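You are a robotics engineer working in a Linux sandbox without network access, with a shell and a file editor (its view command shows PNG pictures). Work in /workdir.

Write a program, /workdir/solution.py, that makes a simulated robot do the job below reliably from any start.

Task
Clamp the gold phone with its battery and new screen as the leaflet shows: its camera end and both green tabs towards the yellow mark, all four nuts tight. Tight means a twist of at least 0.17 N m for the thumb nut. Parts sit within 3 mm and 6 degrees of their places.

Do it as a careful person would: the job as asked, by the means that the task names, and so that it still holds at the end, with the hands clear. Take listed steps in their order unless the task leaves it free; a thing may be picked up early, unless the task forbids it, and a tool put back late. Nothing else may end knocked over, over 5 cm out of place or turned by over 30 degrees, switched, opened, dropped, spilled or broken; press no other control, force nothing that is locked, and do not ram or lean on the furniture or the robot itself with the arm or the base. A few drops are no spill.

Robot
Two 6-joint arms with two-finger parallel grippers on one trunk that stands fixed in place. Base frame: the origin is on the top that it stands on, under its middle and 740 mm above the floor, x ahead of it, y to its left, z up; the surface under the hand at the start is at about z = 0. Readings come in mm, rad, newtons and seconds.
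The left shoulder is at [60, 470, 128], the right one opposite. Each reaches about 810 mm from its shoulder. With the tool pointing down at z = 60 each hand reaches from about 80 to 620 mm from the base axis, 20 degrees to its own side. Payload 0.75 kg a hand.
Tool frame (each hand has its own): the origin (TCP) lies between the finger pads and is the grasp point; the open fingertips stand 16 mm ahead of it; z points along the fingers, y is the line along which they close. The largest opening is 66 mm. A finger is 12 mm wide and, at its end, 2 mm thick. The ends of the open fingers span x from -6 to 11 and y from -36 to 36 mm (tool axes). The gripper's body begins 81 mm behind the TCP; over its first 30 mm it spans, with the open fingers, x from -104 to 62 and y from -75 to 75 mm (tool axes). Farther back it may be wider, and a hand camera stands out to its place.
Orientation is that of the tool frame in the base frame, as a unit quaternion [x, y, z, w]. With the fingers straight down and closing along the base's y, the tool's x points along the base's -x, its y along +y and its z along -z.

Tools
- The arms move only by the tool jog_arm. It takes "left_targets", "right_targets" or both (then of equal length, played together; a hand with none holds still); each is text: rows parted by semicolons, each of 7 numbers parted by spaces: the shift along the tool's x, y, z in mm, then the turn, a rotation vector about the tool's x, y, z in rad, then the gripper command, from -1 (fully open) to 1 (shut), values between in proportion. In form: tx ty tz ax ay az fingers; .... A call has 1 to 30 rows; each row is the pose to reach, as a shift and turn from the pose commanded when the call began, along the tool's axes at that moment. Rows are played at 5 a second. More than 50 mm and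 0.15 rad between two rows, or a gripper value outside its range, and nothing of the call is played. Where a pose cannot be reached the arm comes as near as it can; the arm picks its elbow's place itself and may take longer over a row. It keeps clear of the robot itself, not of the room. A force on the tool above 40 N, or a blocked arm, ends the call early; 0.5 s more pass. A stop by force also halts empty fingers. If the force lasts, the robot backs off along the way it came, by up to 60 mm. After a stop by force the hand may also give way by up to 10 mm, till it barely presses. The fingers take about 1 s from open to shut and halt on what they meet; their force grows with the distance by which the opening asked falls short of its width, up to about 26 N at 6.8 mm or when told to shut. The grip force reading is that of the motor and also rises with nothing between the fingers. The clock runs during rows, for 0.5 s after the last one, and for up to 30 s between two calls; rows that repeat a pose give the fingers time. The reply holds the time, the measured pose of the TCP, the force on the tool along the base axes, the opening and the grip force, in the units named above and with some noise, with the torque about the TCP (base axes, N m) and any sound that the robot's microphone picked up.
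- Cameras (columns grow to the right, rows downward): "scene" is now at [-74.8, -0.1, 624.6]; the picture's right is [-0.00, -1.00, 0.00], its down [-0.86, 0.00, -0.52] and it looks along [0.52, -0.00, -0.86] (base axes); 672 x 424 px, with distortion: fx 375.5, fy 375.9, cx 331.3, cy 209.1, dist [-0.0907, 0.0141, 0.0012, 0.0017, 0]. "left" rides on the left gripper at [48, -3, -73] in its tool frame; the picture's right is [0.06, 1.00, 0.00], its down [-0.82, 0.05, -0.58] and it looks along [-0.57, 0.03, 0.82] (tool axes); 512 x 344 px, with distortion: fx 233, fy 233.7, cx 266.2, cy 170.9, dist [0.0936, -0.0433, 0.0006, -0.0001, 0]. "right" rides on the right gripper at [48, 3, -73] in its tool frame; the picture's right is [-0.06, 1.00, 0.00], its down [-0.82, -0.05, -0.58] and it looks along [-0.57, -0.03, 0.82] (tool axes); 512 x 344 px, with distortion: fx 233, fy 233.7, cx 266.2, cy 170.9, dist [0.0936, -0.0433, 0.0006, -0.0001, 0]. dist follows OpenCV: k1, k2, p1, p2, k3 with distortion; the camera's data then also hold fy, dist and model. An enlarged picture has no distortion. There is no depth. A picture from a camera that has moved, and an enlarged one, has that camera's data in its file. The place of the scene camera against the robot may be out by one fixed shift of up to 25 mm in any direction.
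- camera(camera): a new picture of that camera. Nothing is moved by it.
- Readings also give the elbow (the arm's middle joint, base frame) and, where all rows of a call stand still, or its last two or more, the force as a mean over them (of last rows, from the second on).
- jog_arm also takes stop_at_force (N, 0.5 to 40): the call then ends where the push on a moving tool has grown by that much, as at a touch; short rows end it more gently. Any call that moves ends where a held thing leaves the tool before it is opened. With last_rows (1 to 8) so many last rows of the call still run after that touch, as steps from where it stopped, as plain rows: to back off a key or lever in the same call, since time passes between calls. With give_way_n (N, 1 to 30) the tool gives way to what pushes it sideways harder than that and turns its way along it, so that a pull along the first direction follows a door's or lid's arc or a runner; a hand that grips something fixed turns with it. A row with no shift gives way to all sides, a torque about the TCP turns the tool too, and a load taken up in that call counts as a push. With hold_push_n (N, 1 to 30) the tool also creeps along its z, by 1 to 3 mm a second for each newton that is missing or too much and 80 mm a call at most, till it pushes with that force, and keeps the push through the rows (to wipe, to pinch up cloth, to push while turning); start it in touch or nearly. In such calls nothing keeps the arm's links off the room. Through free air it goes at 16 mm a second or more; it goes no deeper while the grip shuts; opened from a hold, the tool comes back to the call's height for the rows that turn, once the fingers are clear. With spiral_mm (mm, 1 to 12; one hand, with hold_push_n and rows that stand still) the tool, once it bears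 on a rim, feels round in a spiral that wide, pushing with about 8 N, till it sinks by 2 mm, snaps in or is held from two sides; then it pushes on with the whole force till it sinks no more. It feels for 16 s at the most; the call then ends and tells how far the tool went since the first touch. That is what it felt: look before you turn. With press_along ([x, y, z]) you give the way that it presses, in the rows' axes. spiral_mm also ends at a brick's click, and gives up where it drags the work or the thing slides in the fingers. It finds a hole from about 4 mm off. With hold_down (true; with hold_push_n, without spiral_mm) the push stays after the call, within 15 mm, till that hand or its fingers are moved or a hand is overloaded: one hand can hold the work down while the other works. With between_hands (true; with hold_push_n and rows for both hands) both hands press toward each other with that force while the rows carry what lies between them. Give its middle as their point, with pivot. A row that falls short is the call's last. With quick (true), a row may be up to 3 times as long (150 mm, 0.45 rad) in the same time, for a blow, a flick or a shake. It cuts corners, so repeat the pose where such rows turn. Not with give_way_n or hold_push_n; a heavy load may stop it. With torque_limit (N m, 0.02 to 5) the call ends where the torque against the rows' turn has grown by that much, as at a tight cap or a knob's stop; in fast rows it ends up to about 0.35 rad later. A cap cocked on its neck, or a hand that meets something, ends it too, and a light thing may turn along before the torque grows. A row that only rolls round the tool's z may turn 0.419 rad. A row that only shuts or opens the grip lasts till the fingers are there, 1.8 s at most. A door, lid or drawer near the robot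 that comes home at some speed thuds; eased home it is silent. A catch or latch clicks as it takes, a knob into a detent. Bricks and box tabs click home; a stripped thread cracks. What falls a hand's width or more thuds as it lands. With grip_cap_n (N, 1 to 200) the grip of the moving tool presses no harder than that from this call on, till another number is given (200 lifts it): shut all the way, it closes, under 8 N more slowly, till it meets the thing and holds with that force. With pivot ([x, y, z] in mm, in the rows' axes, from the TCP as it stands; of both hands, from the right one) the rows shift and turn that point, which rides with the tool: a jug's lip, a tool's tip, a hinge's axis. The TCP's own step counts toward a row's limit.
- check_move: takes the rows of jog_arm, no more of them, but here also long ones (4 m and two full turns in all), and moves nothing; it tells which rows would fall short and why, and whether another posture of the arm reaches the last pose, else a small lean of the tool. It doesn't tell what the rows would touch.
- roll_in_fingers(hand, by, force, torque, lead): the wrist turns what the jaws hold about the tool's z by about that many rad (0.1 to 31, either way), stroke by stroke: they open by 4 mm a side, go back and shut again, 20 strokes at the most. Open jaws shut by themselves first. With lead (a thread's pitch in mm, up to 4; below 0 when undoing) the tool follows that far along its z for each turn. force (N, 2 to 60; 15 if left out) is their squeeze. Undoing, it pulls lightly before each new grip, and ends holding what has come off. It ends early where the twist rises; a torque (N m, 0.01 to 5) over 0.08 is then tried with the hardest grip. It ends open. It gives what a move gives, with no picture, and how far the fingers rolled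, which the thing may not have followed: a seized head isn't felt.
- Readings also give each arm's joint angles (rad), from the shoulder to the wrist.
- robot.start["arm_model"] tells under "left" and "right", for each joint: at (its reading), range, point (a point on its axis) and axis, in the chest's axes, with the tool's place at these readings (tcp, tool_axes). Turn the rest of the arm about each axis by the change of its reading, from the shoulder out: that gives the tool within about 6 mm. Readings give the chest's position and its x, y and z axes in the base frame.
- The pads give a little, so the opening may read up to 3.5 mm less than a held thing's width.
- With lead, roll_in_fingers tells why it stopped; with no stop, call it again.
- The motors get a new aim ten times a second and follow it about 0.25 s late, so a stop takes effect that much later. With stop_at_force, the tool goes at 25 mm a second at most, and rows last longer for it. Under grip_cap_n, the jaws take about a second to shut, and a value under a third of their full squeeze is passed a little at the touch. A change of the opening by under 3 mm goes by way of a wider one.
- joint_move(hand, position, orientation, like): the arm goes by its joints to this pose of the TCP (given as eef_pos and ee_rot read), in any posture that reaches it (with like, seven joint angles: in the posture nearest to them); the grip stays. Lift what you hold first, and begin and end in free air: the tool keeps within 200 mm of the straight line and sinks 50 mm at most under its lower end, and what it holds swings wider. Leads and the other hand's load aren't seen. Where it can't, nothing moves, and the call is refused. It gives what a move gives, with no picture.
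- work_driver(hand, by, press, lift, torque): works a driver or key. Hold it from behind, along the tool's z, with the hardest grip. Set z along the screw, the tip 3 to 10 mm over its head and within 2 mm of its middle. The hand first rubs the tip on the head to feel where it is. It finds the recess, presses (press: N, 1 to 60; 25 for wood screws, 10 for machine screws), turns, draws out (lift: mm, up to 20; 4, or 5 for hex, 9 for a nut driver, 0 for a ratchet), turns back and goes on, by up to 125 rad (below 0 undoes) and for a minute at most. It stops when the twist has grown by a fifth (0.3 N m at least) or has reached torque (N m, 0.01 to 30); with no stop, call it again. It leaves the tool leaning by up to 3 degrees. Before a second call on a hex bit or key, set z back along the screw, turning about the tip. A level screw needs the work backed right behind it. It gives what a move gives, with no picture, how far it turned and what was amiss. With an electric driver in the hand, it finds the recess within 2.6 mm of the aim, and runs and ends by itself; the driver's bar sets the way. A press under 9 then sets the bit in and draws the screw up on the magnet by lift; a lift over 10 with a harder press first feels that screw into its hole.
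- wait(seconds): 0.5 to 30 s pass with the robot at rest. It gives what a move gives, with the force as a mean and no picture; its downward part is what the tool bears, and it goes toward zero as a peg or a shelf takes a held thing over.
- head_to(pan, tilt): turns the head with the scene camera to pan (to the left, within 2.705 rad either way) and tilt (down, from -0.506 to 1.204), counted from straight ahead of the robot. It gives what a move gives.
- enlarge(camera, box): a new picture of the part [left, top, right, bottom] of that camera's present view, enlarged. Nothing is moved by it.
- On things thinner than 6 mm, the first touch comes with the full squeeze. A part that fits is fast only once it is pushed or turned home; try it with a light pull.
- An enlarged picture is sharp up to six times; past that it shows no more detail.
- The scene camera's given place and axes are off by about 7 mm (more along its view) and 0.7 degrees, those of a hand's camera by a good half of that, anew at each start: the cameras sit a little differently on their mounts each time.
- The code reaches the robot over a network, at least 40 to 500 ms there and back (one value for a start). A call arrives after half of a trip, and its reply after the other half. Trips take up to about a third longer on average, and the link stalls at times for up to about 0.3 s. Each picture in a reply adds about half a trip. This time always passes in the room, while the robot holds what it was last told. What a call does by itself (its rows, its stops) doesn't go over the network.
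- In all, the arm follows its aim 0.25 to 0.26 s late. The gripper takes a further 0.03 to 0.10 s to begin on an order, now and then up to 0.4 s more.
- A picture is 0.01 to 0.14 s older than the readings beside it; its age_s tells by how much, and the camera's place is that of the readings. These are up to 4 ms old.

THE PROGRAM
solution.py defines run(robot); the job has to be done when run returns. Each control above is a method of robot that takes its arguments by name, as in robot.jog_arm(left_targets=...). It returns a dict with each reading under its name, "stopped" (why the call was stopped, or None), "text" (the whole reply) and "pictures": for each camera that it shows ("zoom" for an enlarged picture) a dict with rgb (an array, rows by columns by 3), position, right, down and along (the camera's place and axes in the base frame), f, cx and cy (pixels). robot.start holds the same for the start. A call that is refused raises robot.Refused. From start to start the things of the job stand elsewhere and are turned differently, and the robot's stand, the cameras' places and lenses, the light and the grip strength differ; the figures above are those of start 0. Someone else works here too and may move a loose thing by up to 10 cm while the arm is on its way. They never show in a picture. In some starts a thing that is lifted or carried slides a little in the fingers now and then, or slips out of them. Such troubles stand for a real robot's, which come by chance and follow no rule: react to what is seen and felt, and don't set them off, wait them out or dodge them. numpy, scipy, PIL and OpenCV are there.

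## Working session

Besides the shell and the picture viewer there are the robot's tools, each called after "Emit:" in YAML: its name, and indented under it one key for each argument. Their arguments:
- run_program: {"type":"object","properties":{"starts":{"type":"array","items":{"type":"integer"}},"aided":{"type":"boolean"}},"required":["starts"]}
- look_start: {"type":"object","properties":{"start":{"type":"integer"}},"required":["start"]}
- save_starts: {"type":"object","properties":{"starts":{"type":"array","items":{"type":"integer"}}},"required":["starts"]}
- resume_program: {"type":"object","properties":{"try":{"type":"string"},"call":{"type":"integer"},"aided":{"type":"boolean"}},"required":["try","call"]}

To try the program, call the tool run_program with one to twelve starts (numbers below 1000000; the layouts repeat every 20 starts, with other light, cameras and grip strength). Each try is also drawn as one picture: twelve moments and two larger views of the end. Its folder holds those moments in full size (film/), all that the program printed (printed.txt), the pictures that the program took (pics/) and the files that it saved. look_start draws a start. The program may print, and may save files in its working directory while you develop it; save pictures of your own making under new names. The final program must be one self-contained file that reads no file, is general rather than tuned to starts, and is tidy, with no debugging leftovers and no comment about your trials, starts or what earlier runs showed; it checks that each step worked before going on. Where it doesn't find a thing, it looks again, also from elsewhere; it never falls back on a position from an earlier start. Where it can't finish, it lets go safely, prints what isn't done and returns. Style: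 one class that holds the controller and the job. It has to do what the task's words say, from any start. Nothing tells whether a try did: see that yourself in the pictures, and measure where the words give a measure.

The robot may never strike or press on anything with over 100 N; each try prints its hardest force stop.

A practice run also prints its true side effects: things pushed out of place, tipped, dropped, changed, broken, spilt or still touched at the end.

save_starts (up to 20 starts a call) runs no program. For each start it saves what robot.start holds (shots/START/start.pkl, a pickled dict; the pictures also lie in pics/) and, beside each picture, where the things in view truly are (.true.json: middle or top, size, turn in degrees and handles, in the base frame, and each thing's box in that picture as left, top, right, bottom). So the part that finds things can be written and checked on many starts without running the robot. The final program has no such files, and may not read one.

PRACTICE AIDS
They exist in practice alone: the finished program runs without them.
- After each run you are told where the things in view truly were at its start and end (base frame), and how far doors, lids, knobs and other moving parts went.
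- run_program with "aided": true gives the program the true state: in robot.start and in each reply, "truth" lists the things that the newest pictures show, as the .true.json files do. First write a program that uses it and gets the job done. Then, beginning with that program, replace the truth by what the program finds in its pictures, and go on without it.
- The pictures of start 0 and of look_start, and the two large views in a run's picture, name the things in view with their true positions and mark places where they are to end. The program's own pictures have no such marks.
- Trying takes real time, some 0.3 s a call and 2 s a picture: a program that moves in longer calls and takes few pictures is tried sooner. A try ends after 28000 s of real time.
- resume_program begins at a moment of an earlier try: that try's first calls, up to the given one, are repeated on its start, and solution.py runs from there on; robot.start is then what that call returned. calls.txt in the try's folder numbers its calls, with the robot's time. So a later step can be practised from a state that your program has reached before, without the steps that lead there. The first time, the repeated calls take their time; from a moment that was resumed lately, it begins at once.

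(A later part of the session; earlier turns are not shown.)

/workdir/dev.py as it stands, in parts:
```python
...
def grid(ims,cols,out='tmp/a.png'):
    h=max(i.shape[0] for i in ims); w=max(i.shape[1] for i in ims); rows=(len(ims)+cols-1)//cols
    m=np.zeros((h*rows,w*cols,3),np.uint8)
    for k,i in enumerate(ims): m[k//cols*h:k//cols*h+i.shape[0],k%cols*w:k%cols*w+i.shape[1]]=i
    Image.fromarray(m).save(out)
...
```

View /workdir/runs/032_start129/film.png

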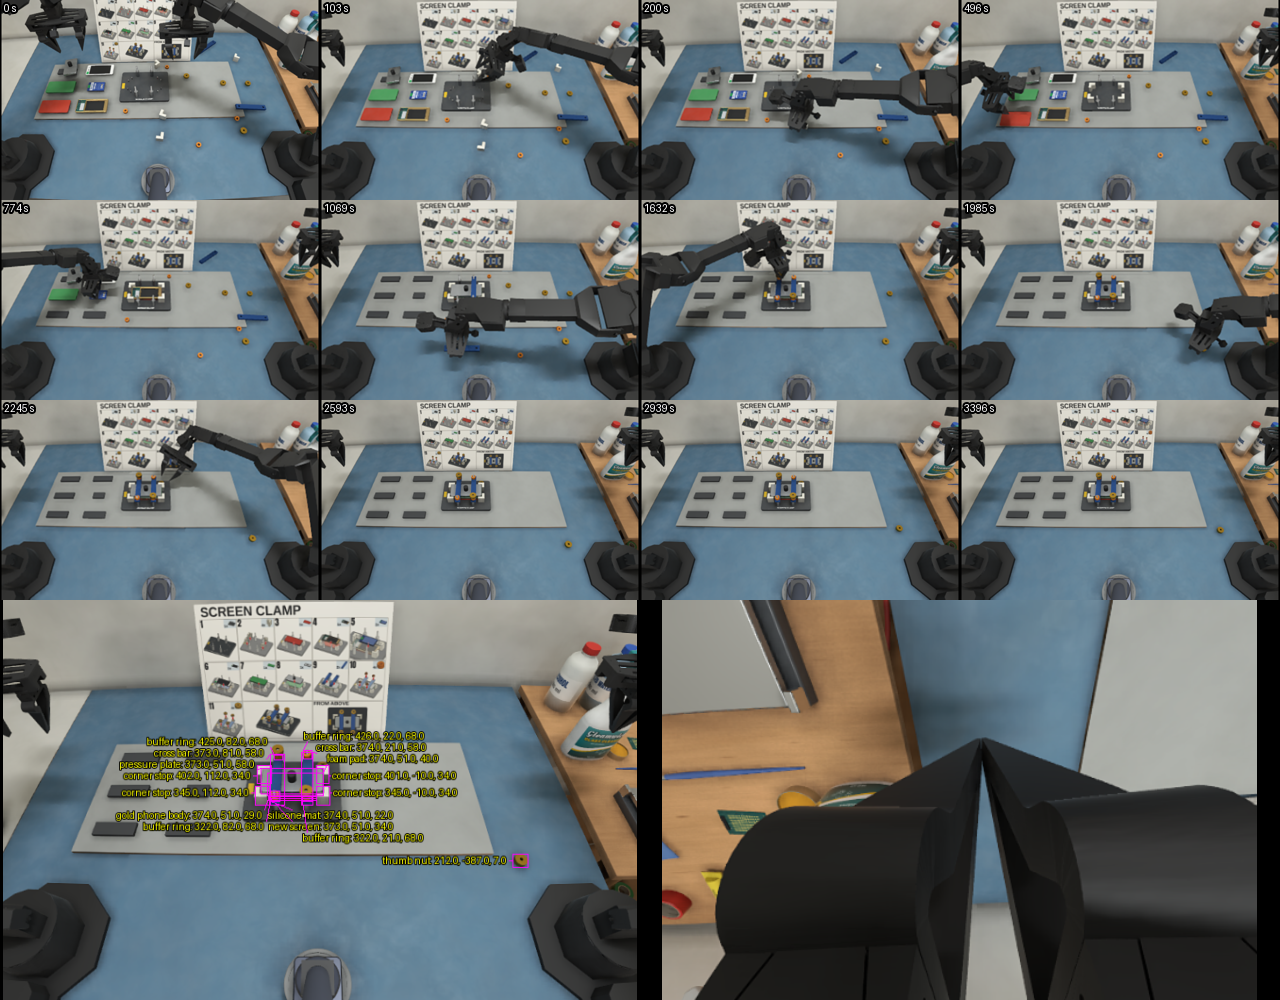

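```bash
cd /workdir && cat src/h_job.py
```

```text
    # ------------------------------------------------------------ handling a part

    def loose(self, kind):
        return [part for part in self.parts if part.kind == kind and not part.step]

    def forget(self, *parts):
        self.parts = [other for other in self.parts if all(other is not part for part in parts)]

    def sight(self, camera, part, doubt, slack, **options):
        """Fit a part, which may lie so many mm from where it is thought to, to a new picture."""
        room = body(part.shape, part.pose)
        view = self.look(camera, block(*zip(room.low - doubt, room.high + doubt)), part)
        return refit(view, part.shape, part.pose, doubt, slack, **options)

    def on_clamp(self, part):
        return (abs(apply(inverse(self.clamp) @ part.pose, part.shape.middle) - UP * 70) < (75, 100, 50)).all()

    def sight_clamp(self, hand):
        """Locate the clamp from where the hand is, which takes up what is left of the arm's errors."""
        view, slack = self.look(hand, but=self), (1.5, 1.5, 0.7, 0.004, 0.004, 0.012)
        fit = fit_shape([view], CLAMP, self.stand, (5, 3, 2, 1.5), slack)
        if fit.score < 0.6:
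            fit = max(fit, refit(view, CLAMP, self.stand, 5, slack), key=lambda fit: fit.score)
        if fit.score < 0.35:
            raise Setback("the clamp can't be made out")
        self.move_clamp(fit.pose)

    def move_clamp(self, T):
        for part in self.parts:
            if part.step:
                part.pose = T @ inverse(self.clamp) @ part.pose
        self.clamp = T

    def holds(self, hand, width):
        return -4.5 < self.reading[f"{hand}_finger_gap"] - width < 2.5

    def check_hold(self, hand):
        """See how the part sits in the fingers now."""
        hold, tool = self.hold, self.tool(hand)
        if not self.holds(hand, hold.width):
            raise Setback(f"the {hold.part.kind} has slipped")
        hold.part.pose = tool @ hold.pose
        fit = self.sight(hand, hold.part, 8, (2, 0.7, 2, 0.02, 0.15, 0.02), axes=tool[:3, :3])
        if fit.score < 0.35:
            raise Setback(f"the {hold.part.kind} can't be made out in the fingers")
        hold.part.pose, hold.pose = fit.pose, inverse(tool) @ fit.pose

    def rise(self, hand):
        self.trim = np.zeros(3)
        self.glide(hand, self.near(hand, raised(self.tool(hand), HOVER)), step=12)

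    def inspect(self, move):
        """Look at a loose part from above; False if what is seen calls for a new plan."""
        hand, part, grip = move.hand, move.part, move.grip.pose
        part.pose, self.opening[hand] = part.pose @ move.take.spin, move.take.opening
        planned = part.pose @ grip
        self.travel(hand, self.near(hand, backed(planned, HOVER)))
        fit = self.sight(hand, part, 16, part.shape.slack, either_way=True)
        if fit.score < 0.65 and not part.shape.riser:
            self.forget(part)
            other, view = self.identify(hand, part.shape, apply(part.pose, part.shape.middle))
            if other.merit > max(fit.score + 0.05, 0.58) and not self.taken(view, part.shape, other):
                self.note_part(part.kind, other.pose)
                return False
            self.parts.append(part)
        if fit.score < (0.45 if part.kind in self.sought_anew else 0.65):
            self.forget(part)
            self.sought_anew.add(part.kind)
            self.ruled_out += [part] if fit.score < 0.45 else []
            raise Setback(f"the {part.kind} is not where it was")
        part.pose, target = fit.pose, fit.pose @ grip
        cost = self.crowding(hand, raised(target, move.leeway + 1), move.take.opening, self.obstacles(part))
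        return cost + self.strain(hand, target, 25) < move.take.cost + 2 and steps_between(planned, target, 4) < 2.5

    def pick(self, move):
        hand, part, grip = move.hand, move.part, move.grip
        target = part.pose @ grip.pose
        self.glide(hand, self.near(hand, backed(target, 25)), backed(target, 5), step=12, rest=False)
        self.settle(hand, target, 1.3, 0.8)
        if np.linalg.norm(self.miss(hand, target)) > move.leeway + 5:
            raise Setback(f"the hand does not get to the {part.kind}")
        self.set_fingers(hand, 0, grip_cap_n=part.shape.force)
        for _ in range(2):
            if self.reading[f"{hand}_finger_gap"] < grip.width / 2 and part.pose[2, 3] > 4:
                part.pose, target = raised(part.pose, -4), raised(target, -4)
                self.set_fingers(hand, move.take.opening)
                self.glide(hand, target, step=3)
                self.set_fingers(hand, 0)
        if not self.holds(hand, grip.width):
            self.set_fingers(hand, move.take.opening)
            self.forget(part)
            raise Setback(f"the fingers do not meet the {part.kind} as they should")
        tool = self.tool(hand)
        self.hold = Record(hand=hand, part=part, width=grip.width, source=part.pose, taken=tool,
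                           pose=inverse(tool) @ part.pose)
        self.hold.pose[1, 3] -= apply(self.hold.pose @ grip.pose, PAD)[1]
        self.glide(hand, raised(target, 25), step=10, rest=False)
        with suppress(Setback):
            self.check_hold(hand)

    def release(self, hand, opening):
        part = self.hold.part
        part.pose, self.hold = self.tool(hand) @ self.hold.pose, None
        self.set_fingers(hand, opening)
        self.rise(hand)

    def set_down(self, hand, goal, tool, opening):
        """Put the held part at its goal; if it has turned too far in the fingers, as low from this tool pose."""
        self.travel(hand, self.near(hand, raised(tool, 25)))
        with suppress(Setback):
            self.check_hold(hand)
        points, target = self.hold.part.shape.points, goal @ inverse(self.hold.pose)
        if self.strain(hand, target, 5) == np.inf:
            target = raised(tool, apply(goal, points)[:, 2].min() - apply(tool @ self.hold.pose, points)[:, 2].min())
        with suppress(Setback):
            self.glide(hand, self.near(hand, raised(target, 25)), raised(target, 5), step=10, rest=False)
            self.glide(hand, raised(target, -0.7), step=3)
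        self.release(hand, opening)

    def nudge(self, part):
        """Push a part that no grip can reach to where one may; False if that can't be done either."""
        for looked in (False, True):
            move = self.best_nudge(part)
            if move.cost == np.inf:
                return False
            hand, self.opening[move.hand] = move.hand, 0
            self.travel(hand, self.near(hand, raised(move.start, 25 if looked else HOVER)))
            if not looked:
                fit = self.sight(hand, part, 12, part.shape.slack)
                if fit.score < 0.55:
                    return False
                part.pose = fit.pose
        self.settle(hand, raised(move.start, 10), 1.3, 1.0, 4)
        with suppress(Setback):
            self.glide(hand, move.start, move.end, step=2.5)
        self.rise(hand)
        return True

    def standing_off(self, hand, seat):
        """How far the held part's middle lies from where the seat has it, and how high its highest point."""
        self.check_hold(hand)
        part = self.hold.part
        points = np.vstack([part.shape.middle, part.shape.points])
        offsets = apply(part.pose, points) - apply(seat, points)
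        return offsets[0], offsets[:, 2].max()

    def feed(self, hand, step, seat, floor, target):
        """Lower the held part, which is over its seat, as far as the fingers can follow; False if it catches."""
        drop = max(shortfall(target, floor), step.lead_in)
        first, enters = max(step.entry - 5, drop - 1), drop < step.entry - 2
        self.glide(hand, raised(target, first), step=3)
        if enters and self.miss(hand, target)[2] > first + 2:
            self.sway_down(hand, raised(target, first - 2), 1.3, 2.2, 1.0)
        middle, top = self.standing_off(hand, seat)
        astray = 2.8 if self.hold.part.shape.small else 6
        if top > first + 2.8 or np.hypot(*middle[:2]) > astray or abs(middle[:2]).max() > 1.1 and not enters:
            return False
        for push in (1, 2, 3) if first > drop else ():
            target = raised(target, (seat @ inverse(self.hold.pose) - target)[2, 3])
            drop = max(shortfall(target, floor), step.lead_in)
            self.sway_down(hand, raised(target, drop - push), 0.7 if self.hold.part.shape.small else 1.3)
            middle, top = self.standing_off(hand, seat)
            if middle[2] < drop + 2 + push and top < max(step.entry - 6, drop + 2.5):
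                return np.hypot(*middle[:2]) < astray
            downhill, across = (self.hold.part.pose @ inverse(seat))[:3, 2], target[:3, 1]
            target = pose(np.clip(15 * downhill - 0.6 * across * (middle @ across), -1, 1) * (1, 1, 0)) @ target
        return first <= drop

    def insert(self, hand, step, spin):
        """Feed the held part into its seat; each time that it catches, draw back and aim a little aside."""
        limit = np.inf
        for aside in SEEK:
            seat, floor = self.clamp @ step.seat @ spin, self.clamp[2, 3] + step.floor
            target = seat @ inverse(self.hold.pose)
            strain = self.strain(hand, raised(target, step.lead_in), step.entry - step.lead_in)
            if strain > limit:
                raise Setback(f"the {step.kind} has turned too far in the fingers")
            limit = min(limit, strain + 1.5)
            if shortfall(target, floor) < step.entry - 2:
                target = pose(aside) @ target
            above = max(step.entry, shortfall(target, floor)) + 2.5
            self.settle(hand, raised(target, above), 0.5, 1.0, 4)
            if self.feed(hand, step, seat, floor, target):
                return
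            tilt = angle_between(self.hold.part.pose[:3, 2], seat[:3, 2])
            self.glide(hand, raised(target, above + 1.5 + tilt * self.hold.part.shape.radius), step=6)
            with suppress(Setback):
                self.sight_clamp(hand)
        raise Setback(f"the {step.kind} does not go in")

    def seat(self, move, step):
        """Carry the held part to the clamp, put it in and check how it sits."""
        hand, part, spin = move.hand, move.part, move.leave.spin

        def tool(spin):
            return self.clamp @ step.seat @ spin @ inverse(self.hold.pose)

        self.travel(hand, self.near(hand, raised(tool(spin), step.entry + 14)))
        self.check_hold(hand)
        if self.angles(hand, raised(tool(spin), step.entry + 3)) is None or self.angles(hand, tool(spin)) is None:
            raise Setback(f"the {step.kind} has turned too far in the fingers")
        self.sight_clamp(hand)
        self.insert(hand, step, spin)
        self.release(hand, move.leave.opening)
        part.pose = raised(self.clamp @ step.seat @ spin, step.lead_in)
        fit = self.sight(hand, part, 6, SEATED_SLACK, either_way=not part.shape.round)
        if fit.score < 0.45:
            raise Setback(f"the {step.kind} can't be made out in its seat")
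        part.pose = fit.pose
        if not self.seated(step):
            raise Setback(f"the {step.kind} does not sit as it should")

    def seated(self, step):
        """The part that belongs to the step, if any; one that was last seen at the step's seat counts."""
        for part in self.parts:
            if part.step is step:
                return part
        shape = KINDS[step.kind]
        for part, spin in product(self.loose(step.kind), shape.spins):
            seat = raised(self.clamp @ step.seat @ spin, step.lead_in)
            middle = apply(part.pose, shape.middle) - apply(seat, shape.middle)
            heights = (apply(part.pose, shape.points) - apply(seat, shape.points))[:, 2]
            turn = np.linalg.norm(deviation(seat, part.pose)[3:])
            limits = (3.5, 5, 0.2) if shape.round else (2.5, 3, 0.07)
            if np.less((np.hypot(*middle[:2]), heights.max(), turn), limits).all():
                part.pose, part.step, part.stage = seat, step, STARTED if step.lead_in else IN_PLACE
                return part
        return None

    # ------------------------------------------------------------ turning a nut

    def nut_grip(self, hand, nut):
        """The tool's pose on a nut, with the wrist wound back; it leans only if the stud is far away."""
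        T = pose(nut.pose[:3, 3] + UP * (TIP + 3.5), pointing_down())
        pull = (self.near(hand, T, 596) - T)[:3, 3]
        T[:3, :3] = swing(UP, UP * HAND_LENGTH + pull) @ T[:3, :3]
        q = solve_joints(hand, inverse(self.origin) @ T)
        return T @ pose(turn=rot_z(-STROKE / 2 - SIDE[hand] * q[5]))

    def reach_nut(self, nut):
        """Bring the nearer hand over a nut."""
        hand = min(HANDS, key=lambda hand: np.linalg.norm(apply(self.origin, SHOULDER[hand]) - nut.pose[:3, 3]))
        self.opening[hand] = NUT_OPENING
        self.travel(hand, self.near(hand, raised(self.nut_grip(hand, nut), 25)))
        return hand

    def sight_nut(self, hand, nut):
        """How far above its seat the nut still is."""
        fit = self.sight(hand, nut, 6, (2, 2, 4, 0.02, 0.02, 0.02))
        offset = (fit.pose - self.clamp @ nut.step.seat)[:3, 3]
        if fit.score < 0.4 or np.hypot(*offset[:2]) > 7:
            nut.step = None
            raise Setback("the thumb nut can't be made out on its stud")
        nut.pose = pose(fit.pose[:3, 3])
        return offset[2]

    def grip_nut(self, hand, nut):
        target = self.nut_grip(hand, nut)
        miss = self.miss(hand, target)
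        if np.hypot(*miss[:2]) > 1.8 or abs(miss[2]) > 2.2:
            self.settle(hand, target, 1.2, 1.5, 4)
        self.set_fingers(hand, 0, grip_cap_n=200)
        if not self.holds(hand, NUT_WIDTH):
            self.set_fingers(hand, NUT_OPENING)
            raise Setback("the fingers do not meet the thumb nut as they should")

    def free_nut(self, hand, stopped):
        """Open the fingers and wind the wrist back."""
        self.opening[hand] = NUT_OPENING
        if stopped:
            self.roll(hand, 0)
            self.stay(hand)
        self.roll(hand, -SIDE[hand] * self.command[hand][5] - STROKE / 2)

    def run_down(self, nut):
        """Turn a nut down its stud, stroke by stroke, until it meets its ring."""
        hand = self.reach_nut(nut)
        height = self.sight_nut(hand, nut)
        for _ in range(14):
            self.grip_nut(hand, nut)
            if height > nut.step.lead_in - 1:
                self.glide(hand, raised(self.nut_grip(hand, nut), -2), step=3)
            stopped = self.roll(hand, STROKE, torque_limit=0.15)
            self.free_nut(hand, stopped)
            height = self.sight_nut(hand, nut)
            if stopped and height < 2.5:
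                nut.stage = IN_PLACE
                break
        else:
            nut.step, nut.pose = None, self.sight(hand, nut, 6, SEATED_SLACK, either_way=True).pose
        self.rise(hand)

    def tighten(self, nut):
        """Turn a nut on, a little at a time, until the twist is well over what is asked and the wrist's friction."""
        hand, twists = self.reach_nut(nut), [0]
        if self.sight_nut(hand, nut) < 3:
            self.grip_nut(hand, nut)
            while len(twists) <= 16 and twists[-1] < AMPLE_TWIST and self.holds(hand, NUT_WIDTH):
                self.roll(hand, 0.06)
                twists.append(-forward(hand, self.joints(hand))[:3, 2] @ self.reading[f"{hand}_torque"])
            self.set_fingers(hand, NUT_OPENING)
        nut.stage = TIGHT if max(twists) > ENOUGH_TWIST else STARTED
        self.rise(hand)

    # ------------------------------------------------------------ the job

    def get_ready(self):
        self.park_both()
        if not any(self.find_clamp(pan, tilt) and self.find_furniture() for pan, tilt in HEAD_AIMS):
            raise Setback("the clamp is not found")
        for hand in HANDS:
            if not (self.calibrate(hand) or self.calibrate(hand)):
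                raise Setback(f"the {hand} hand's camera does not make out the clamp")
        self.survey()

    def let_go(self):
        """Put back what is held, if it still is."""
        hold = self.hold
        if hold:
            self.set_fingers(hold.hand, 0)
            hold.part.mishaps += 1
            if self.reading[f"{hold.hand}_finger_gap"] > 2.5:
                self.set_down(hold.hand, hold.source, hold.taken, hold.width + 10)
            else:
                self.hold = None
                self.forget(hold.part)

    def advance(self, step):
        """Make one move towards a step's end."""
        part = self.seated(step)
        if part is None:
            move = self.plan(step)
            if move is None:
                loose = self.loose(step.kind)
                any(self.nudge(part) for part in loose)
                self.forget(*loose)
                raise Setback(f"no {step.kind} lies where it can be gripped")
            if self.inspect(move) and not self.seated(step):
                self.pick(move)
                if move.goal is None:
                    self.seat(move, step)
                else:
                    goal = move.goal @ move.leave.spin
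                    self.set_down(move.hand, goal, goal @ inverse(self.hold.pose), move.leave.opening)
                    move.part.pose = move.rest
        elif part.stage == STARTED:
            self.run_down(part)
        elif part.stage == IN_PLACE and step.lead_in:
            self.tighten(part)

    def reached(self, step, stage):
        return any(part.step is step and part.stage >= stage for part in self.parts)

    def carry_out(self, step, stage, tries=16):
        upset = False
        for _ in range(tries):
            try:
                self.aim = None
                if upset:
                    self.let_go()
                    self.survey()
                    upset = False
                self.advance(step)
            except (Setback, self.robot.Refused) as setback:
                print(f"Trying again: {setback}.")
                self.failed_poses += [self.aim] if self.aim else []
                upset = True
            if self.reached(step, stage):
                return
        raise Setback(f"the {step.kind} could not be put on")

    def run(self):
        work = [(step, IN_PLACE) for step in STEPS] + [(step, TIGHT) for step in STEPS if step.lead_in]
        try:
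            self.get_ready()
            for step, stage in work:
                self.carry_out(step, stage)
        except Exception as trouble:
            print(f"Giving up: {type(trouble).__name__}: {trouble}.")
        for finish in (self.let_go, self.park_both):
            with suppress(Setback, self.robot.Refused):
                finish()
        left = [("tighten a " if stage == TIGHT else "put on a ") + step.kind
                for step, stage in work if not self.reached(step, stage)]
        print(f"Not done: {', '.join(left)}." if left else "The phone is clamped and all four nuts are tight.")


def run(robot):
    ClampJob(robot).run()
```

```bash
cd /workdir && awk '$2>1500 && $2<2400' runs/032_start129/calls.txt | awk '{printf "%s:%d:%s ", $1,$2,substr($4,1,3)}' | fold -w 3000 | head -c 7000; echo; ls runs/032_start129/pics | tail -5; cat dev.py | head -60
```

```text
634:1501:jog 635:1502:enl 636:1505:jog 637:1507:jog 638:1509:jog 639:1512:jog 640:1514:jog 641:1515:jog 642:1516:enl 643:1521:jog 644:1521:enl 645:1522:cam 646:1525:jog 647:1527:jog 648:1530:jog 649:1533:jog 650:1535:jog 651:1535:enl 652:1537:jog 653:1540:jog 654:1541:enl 655:1548:jog 656:1549:joi 657:1555:jog 658:1555:enl 659:1558:jog 660:1560:jog 661:1562:jog 662:1566:jog 663:1570:jog 664:1571:enl 665:1573:jog 666:1577:jog 667:1581:jog 668:1582:enl 669:1584:jog 670:1586:jog 671:1590:jog 672:1595:jog 673:1595:enl 674:1597:jog 675:1602:jog 676:1606:jog 677:1607:enl 678:1609:jog 679:1613:jog 680:1618:jog 681:1618:enl 682:1621:jog 683:1623:jog 684:1627:jog 685:1631:jog 686:1632:enl 687:1634:jog 688:1639:jog 689:1643:jog 690:1644:enl 691:1646:jog 692:1648:jog 693:1649:jog 694:1650:joi 695:1652:jog 696:1652:enl 697:1655:jog 698:1662:jog 699:1663:joi 700:1667:jog 701:1668:enl 702:1671:jog 703:1673:jog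 704:1675:jog 705:1678:jog 706:1680:jog 707:1681:jog 708:1682:enl 709:1687:jog 710:1688:enl 711:1688:cam 712:1691:jog 713:1693:jog 714:1696:jog 715:1699:jog 716:1700:jog 717:1706:jog 718:1707:enl 719:1709:jog 720:1712:jog 721:1713:enl 722:1719:jog 723:1720:joi 724:1727:jog 725:1727:enl 726:1732:jog 727:1733:jog 728:1736:jog 729:1740:jog 730:1745:jog 731:1745:enl 732:1752:jog 733:1753:joi 734:1753:enl 735:1755:cam 736:1756:enl 737:1757:enl 738:1758:enl 739:1760:enl 740:1763:enl 741:1765:enl 742:1768:enl 743:1770:enl 744:1773:enl 745:1780:jog 746:1780:cam 747:1781:enl 748:1782:enl 749:1783:enl 750:1786:enl 751:1788:enl 752:1790:enl 753:1792:enl 754:1794:enl 755:1800:jog 756:1801:cam 757:1801:enl 758:1802:enl 759:1805:enl 760:1808:enl 761:1811:enl 762:1813:enl 763:1816:enl 764:1818:enl 765:1825:jog 766:1826:joi 767:1833:jog 768:1834:cam 769:1834:enl 770:1835:enl 771:1852:jog 772:1852:enl 773:1859:jog 774:1861:jog 775:1864:jog 776:1870:jog 777:1872:jog 778:1877:jog 779:1878:joi 780:1878:enl 781:1880:cam 782:1881:enl 783:1882:enl 784:1882:enl 785:1885:enl 786:1887:enl 787:1890:enl 788:1892:enl 789:1895:enl 790:1897:enl 791:1904:jog 792:1904:cam 793:1905:enl 794:1906:enl 795:1908:enl 796:1910:enl 797:1912:enl 798:1915:enl 799:1917:enl 800:1920:enl 801:1926:jog 802:1926:cam 803:1927:enl 804:1928:enl 805:1931:enl 806:1933:enl 807:1935:enl 808:1937:enl 809:1940:enl 810:1943:enl 811:1950:jog 812:1951:joi 813:1958:jog 814:1958:cam 815:1959:enl 816:1960:enl 817:1976:jog 818:1976:enl 819:1984:jog 820:1987:jog 821:1992:jog 822:1995:jog 823:2000:jog 824:2001:joi 825:2001:enl 826:2003:cam 827:2003:enl 828:2004:enl 829:2005:enl 830:2008:enl 831:2010:enl 832:2012:enl 833:2015:enl 834:2017:enl 835:2019:enl 836:2026:jog 837:2026:cam 838:2027:enl 839:2028:enl 840:2030:enl 841:2033:enl 842:2035:enl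 843:2038:enl 844:2041:enl 845:2043:enl 846:2049:jog 847:2049:cam 848:2050:enl 849:2051:enl 850:2053:enl 851:2056:enl 852:2059:enl 853:2062:enl 854:2065:enl 855:2067:enl 856:2075:jog 857:2076:joi 858:2083:jog 859:2083:cam 860:2083:enl 861:2084:enl 862:2101:jog 863:2101:enl 864:2110:j
og 865:2112:jog 866:2115:jog 867:2121:jog 868:2123:jog 869:2128:jog 870:2129:joi 871:2129:enl 872:2131:cam 873:2132:enl 874:2133:enl 875:2133:enl 876:2136:enl 877:2138:enl 878:2140:enl 879:2143:enl 880:2145:enl 881:2148:enl 882:2154:jog 883:2155:cam 884:2155:enl 885:2156:enl 886:2158:enl 887:2161:enl 888:2163:enl 889:2166:enl 890:2169:enl 891:2171:enl 892:2177:jog 893:2178:cam 894:2178:enl 895:2179:enl 896:2181:enl 897:2183:enl 898:2185:enl 899:2188:enl 900:2190:enl 901:2192:enl 902:2198:jog 903:2200:joi 904:2206:jog 905:2207:cam 906:2207:enl 907:2208:enl 908:2210:enl 909:2212:enl 910:2214:enl 911:2215:enl 912:2217:enl 913:2219:enl 914:2245:jog 915:2245:enl 916:2246:enl 917:2254:jog 918:2255:joi 919:2255:enl 920:2256:cam 921:2257:enl 922:2258:enl 923:2259:enl 924:2261:enl 925:2263:enl 926:2264:enl 927:2266:enl 928:2268:enl 929:2274:jog 930:2274:cam 931:2275:enl 932:2276:enl 933:2277:enl 934:2279:enl 935:2281:enl 936:2283:enl 937:2285:enl 938:2286:enl 939:2293:jog 940:2293:cam 941:2294:enl 942:2295:enl 943:2297:enl 944:2299:enl 945:2301:enl 946:2303:enl 947:2305:enl 948:2306:enl 949:2313:jog 950:2314:joi 951:2321:jog 952:2322:jog 953:2322:cam 954:2323:enl 955:2324:enl 956:2338:jog 957:2338:enl 958:2344:jog 959:2347:jog 960:2353:jog 961:2355:jog 962:2360:jog 963:2361:joi 964:2361:enl 965:2363:cam 966:2363:enl 967:2364:enl 968:2364:enl 969:2366:enl 970:2368:enl 971:2370:enl 972:2372:enl 973:2373:enl 974:2375:enl 975:2381:jog 976:2382:cam 977:2382:enl 978:2383:enl 979:2384:enl 980:2386:enl 981:2388:enl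 982:2390:enl 983:2392:enl 984:2393:enl 985:2399:jog 986:2399:cam 
997_left.png
998_zoom.json
998_zoom.png
999_zoom.json
999_zoom.png
import sys, json, glob, pickle
from PIL import Image
import os,time
os.system('cat /workdir/src/[a-h]_*.py > /workdir/tmp/final.py')
exec(compile(open('/workdir/tmp/final.py').read(),'/workdir/tmp/final.py','exec'))
np.set_printoptions(precision=2,suppress=True,linewidth=200)
def loadpic(f):
    p=json.load(open(f[:-4]+'.json')); p['rgb']=np.array(Image.open(f).convert('RGB')); return p
def load(f):
    p=loadpic(f); return make_view(p,stated_pose(p))
def draw(v,items,s=1,reach=2,crop=None):
    im=cv2.resize(v.rgb.clip(0,255).astype(np.uint8),None,fx=s,fy=s,interpolation=cv2.INTER_CUBIC)
    for shape,T in items:
        E=visible_edges(v,shape,T)
        if len(E)==0: continue
        tg,n,w=match_edges(v,E,T,reach); px=project(v,apply(T,E[:,:3])); r=((tg-px)*n).sum(1)
        for p,ri,wi in zip(px,r,w): cv2.circle(im,tuple(int(round(x)) for x in (p+.5)*s-.5),1 if s>1 else 0,(0,255,0) if abs(ri)<1 and wi>.3 else (255,0,0),-1)
    return im
def grid(ims,cols,out='tmp/a.png'):
    h=max(i.shape[0] for i in ims); w=max(i.shape[1] for i in ims); rows=(len(ims)+cols-1)//cols
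    m=np.zeros((h*rows,w*cols,3),np.uint8)
    for k,i in enumerate(ims): m[k//cols*h:k//cols*h+i.shape[0],k%cols*w:k%cols*w+i.shape[1]]=i
    Image.fromarray(m).save(out)
def geofit(maker,G,data,keys,reaches=(5,4,3,2.5,2,2)):
    from scipy.spatial import cKDTree
    G=dict(G)
    for reach in reaches:
        A=np.eye(len(keys))*1.0; B=np.zeros(len(keys))
        for d in data:
            kw=d[3] if len(d)>3 else {}
            sh=maker(**G,**kw); shp=[maker(**dict(G,**{k:G[k]+1e-3}),**kw) for k in keys]
            v=d[0]; T=d[1]=fit_shape([v],sh,d[1],(reach,reach),d[2]).pose
            E=visible_edges(v,sh,T); tg,n,w=match_edges(v,E,T,reach); px=project(v,apply(T,E[:,:3])); r=((tg-px)*n).sum(1); W=w/(1+(r/(.4*reach))**2)**2
            Jg=[]
            for s in shp:
                E2=visible_edges(v,s,T); dd,i=cKDTree(E2[:,:6]).query(E[:,:6])
                Jg.append(np.where(dd<.01,((project(v,apply(T,E2[i,:3]))-px)*n).sum(1)*1e3,0))
            Jg=np.array(Jg).T
            J=np.stack([((project(v,apply(displaced(T,u*1e-3),E[:,:3]))-px)*n).sum(1)*1e3 for u in np.eye(6)],1)
            Jg=Jg-J@np.linalg.solve((J.T*W)@J+np.diag(1/np.square(d[2])),(J.T*W)@Jg)
            A+=(Jg.T*W)@Jg; B+=(Jg.T*W)@r
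        for k,dx in zip(keys,np.linalg.solve(A,B)): G[k]+=dx
    print({k:round(float(G[k]),2) for k in keys})
    return G

def readlog(d):
    L=[]; f=open(d+'/log.pkl','rb')
    while True:
        try: L.append(pickle.load(f))
        except EOFError: break
    fs=[x for x in sorted(glob.glob(d+'/pics/*.png'),key=lambda x:int(x.split('/')[-1].split('_')[0])) if not x.split('/')[-1].startswith('000_')]; k=0
    for n,a,r in L:
        for c,p in r.get('pictures',{}).items():
            if n=='start': p['file']=d+f'/pics/000_{c}.png'
            elif k<len(fs): p['file']=fs[k]; k+=1
    return L
def withrgb(r):
    r=dict(r); r['pictures']={c:dict(p,rgb=np.array(Image.open(p['file']).convert('RGB'))) for c,p in r.get('pictures',{}).items()}; return r
class EndOfLog(BaseException): pass
class Replay:
```

```bash
cd /workdir && cat > tmp/v1.py <<'E'
from dev import *
import re
d='runs/032_start129'
calls=[l.split() for l in open(d+'/calls.txt')]
fs=[x for x in sorted(glob.glob(d+'/pics/*.png'),key=lambda x:int(x.split('/')[-1].split('_')[0]))]
print(len(fs), fs[:6])
print(open(fs[700][:-4]+'.json').read()[:600])
E
python3 -m tmp.v1; cat src/exp7.py | head -80
```

```text
716 ['runs/032_start129/pics/000_scene.png', 'runs/032_start129/pics/000_left.png', 'runs/032_start129/pics/000_right.png', 'runs/032_start129/pics/005_scene.png', 'runs/032_start129/pics/006_zoom.png', 'runs/032_start129/pics/009_left.png']
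{"position": [182.1, 170.9, 180.4], "right": [0.2386, 0.9199, -0.3113], "down": [0.3809, 0.2062, 0.9014], "along": [0.8933, -0.3336, -0.3011], "f": 1226.2, "cx": 272.5, "cy": 601.0, "age_s": 0.034}
CAP=2900
```

```bash
cd /workdir && cat > tmp/v1.py <<'E'
from dev import *
import sys
d=sys.argv[1]; lo,hi=int(sys.argv[2]),int(sys.argv[3]); cols=int(sys.argv[4]) if len(sys.argv)>4 else 5
w=1280//cols
fs=[x for x in sorted(glob.glob(d+'/pics/*.png'),key=lambda x:int(x.split('/')[-1].split('_')[0]))]
ims=[]
for f in fs:
    n=int(f.split('/')[-1].split('_')[0])
    if lo<=n<=hi:
        im=np.array(Image.open(f).convert('RGB')); s=min(w/im.shape[1],w*.8/im.shape[0])
        im=cv2.resize(im,None,fx=s,fy=s,interpolation=cv2.INTER_AREA); cv2.putText(im,str(n),(2,14),0,.5,(255,255,0),1); ims.append(im)
grid(ims,cols)
E
python3 -m tmp.v1 runs/032_start129 696 736 4
```

```text
(no output)
```

View /workdir/tmp/a.png

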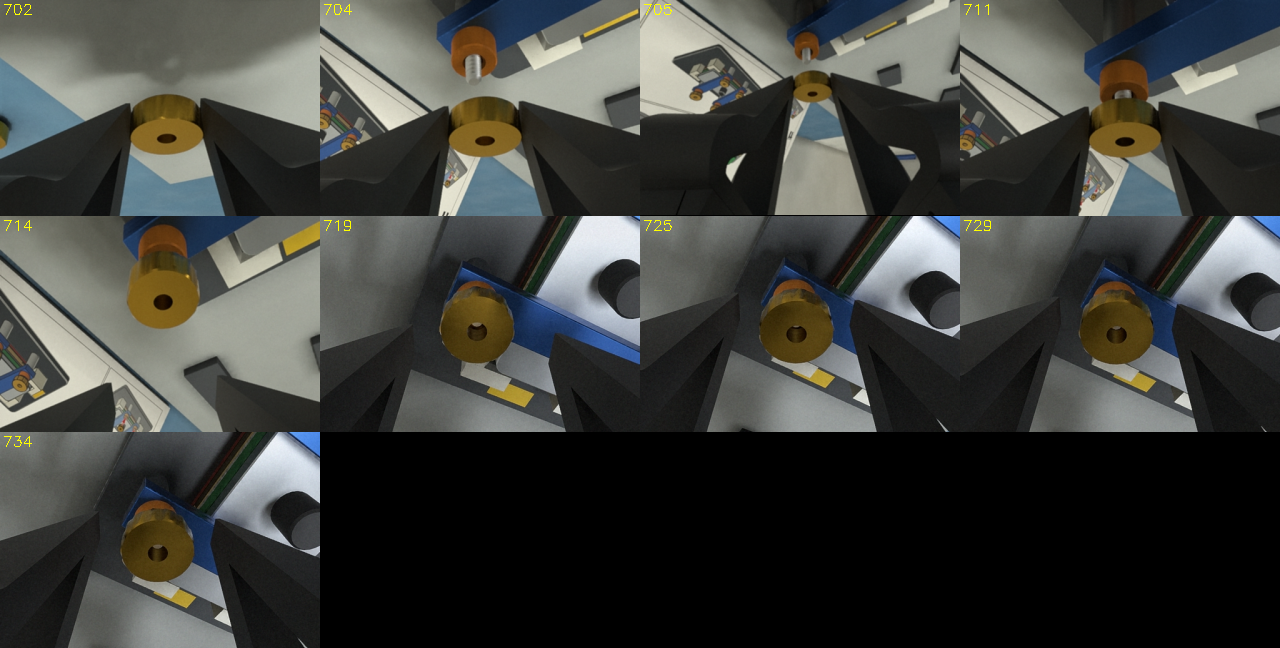

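```bash
cd /workdir && python3 -m tmp.v1 runs/032_start129 738 825 6
```

```text
(no output)
```

View /workdir/tmp/a.png

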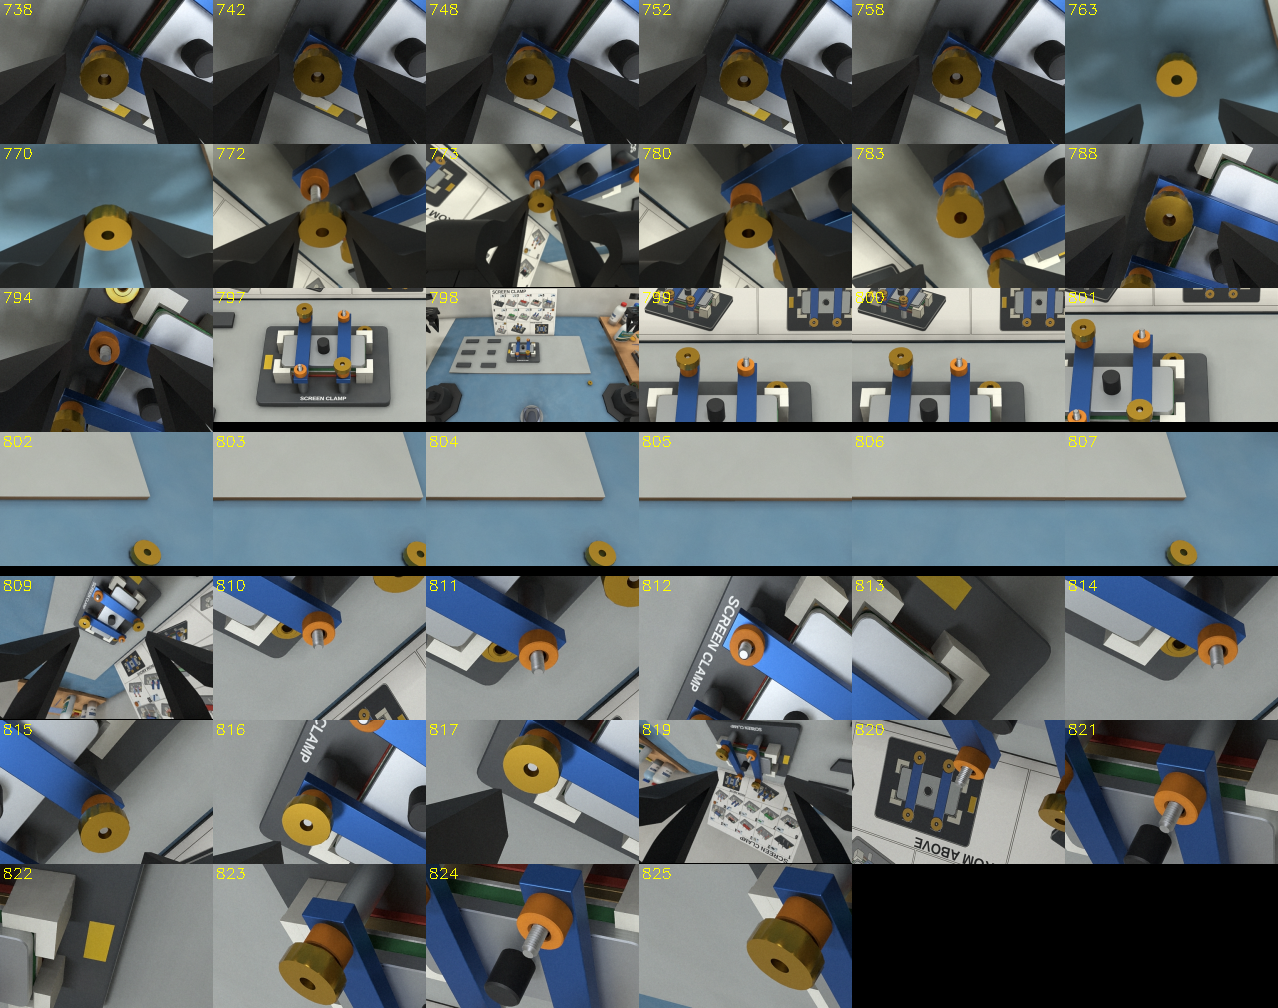

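```bash
cd /workdir && python3 -m tmp.v1 runs/032_start129 772 797 3
```

```text
(no output)
```

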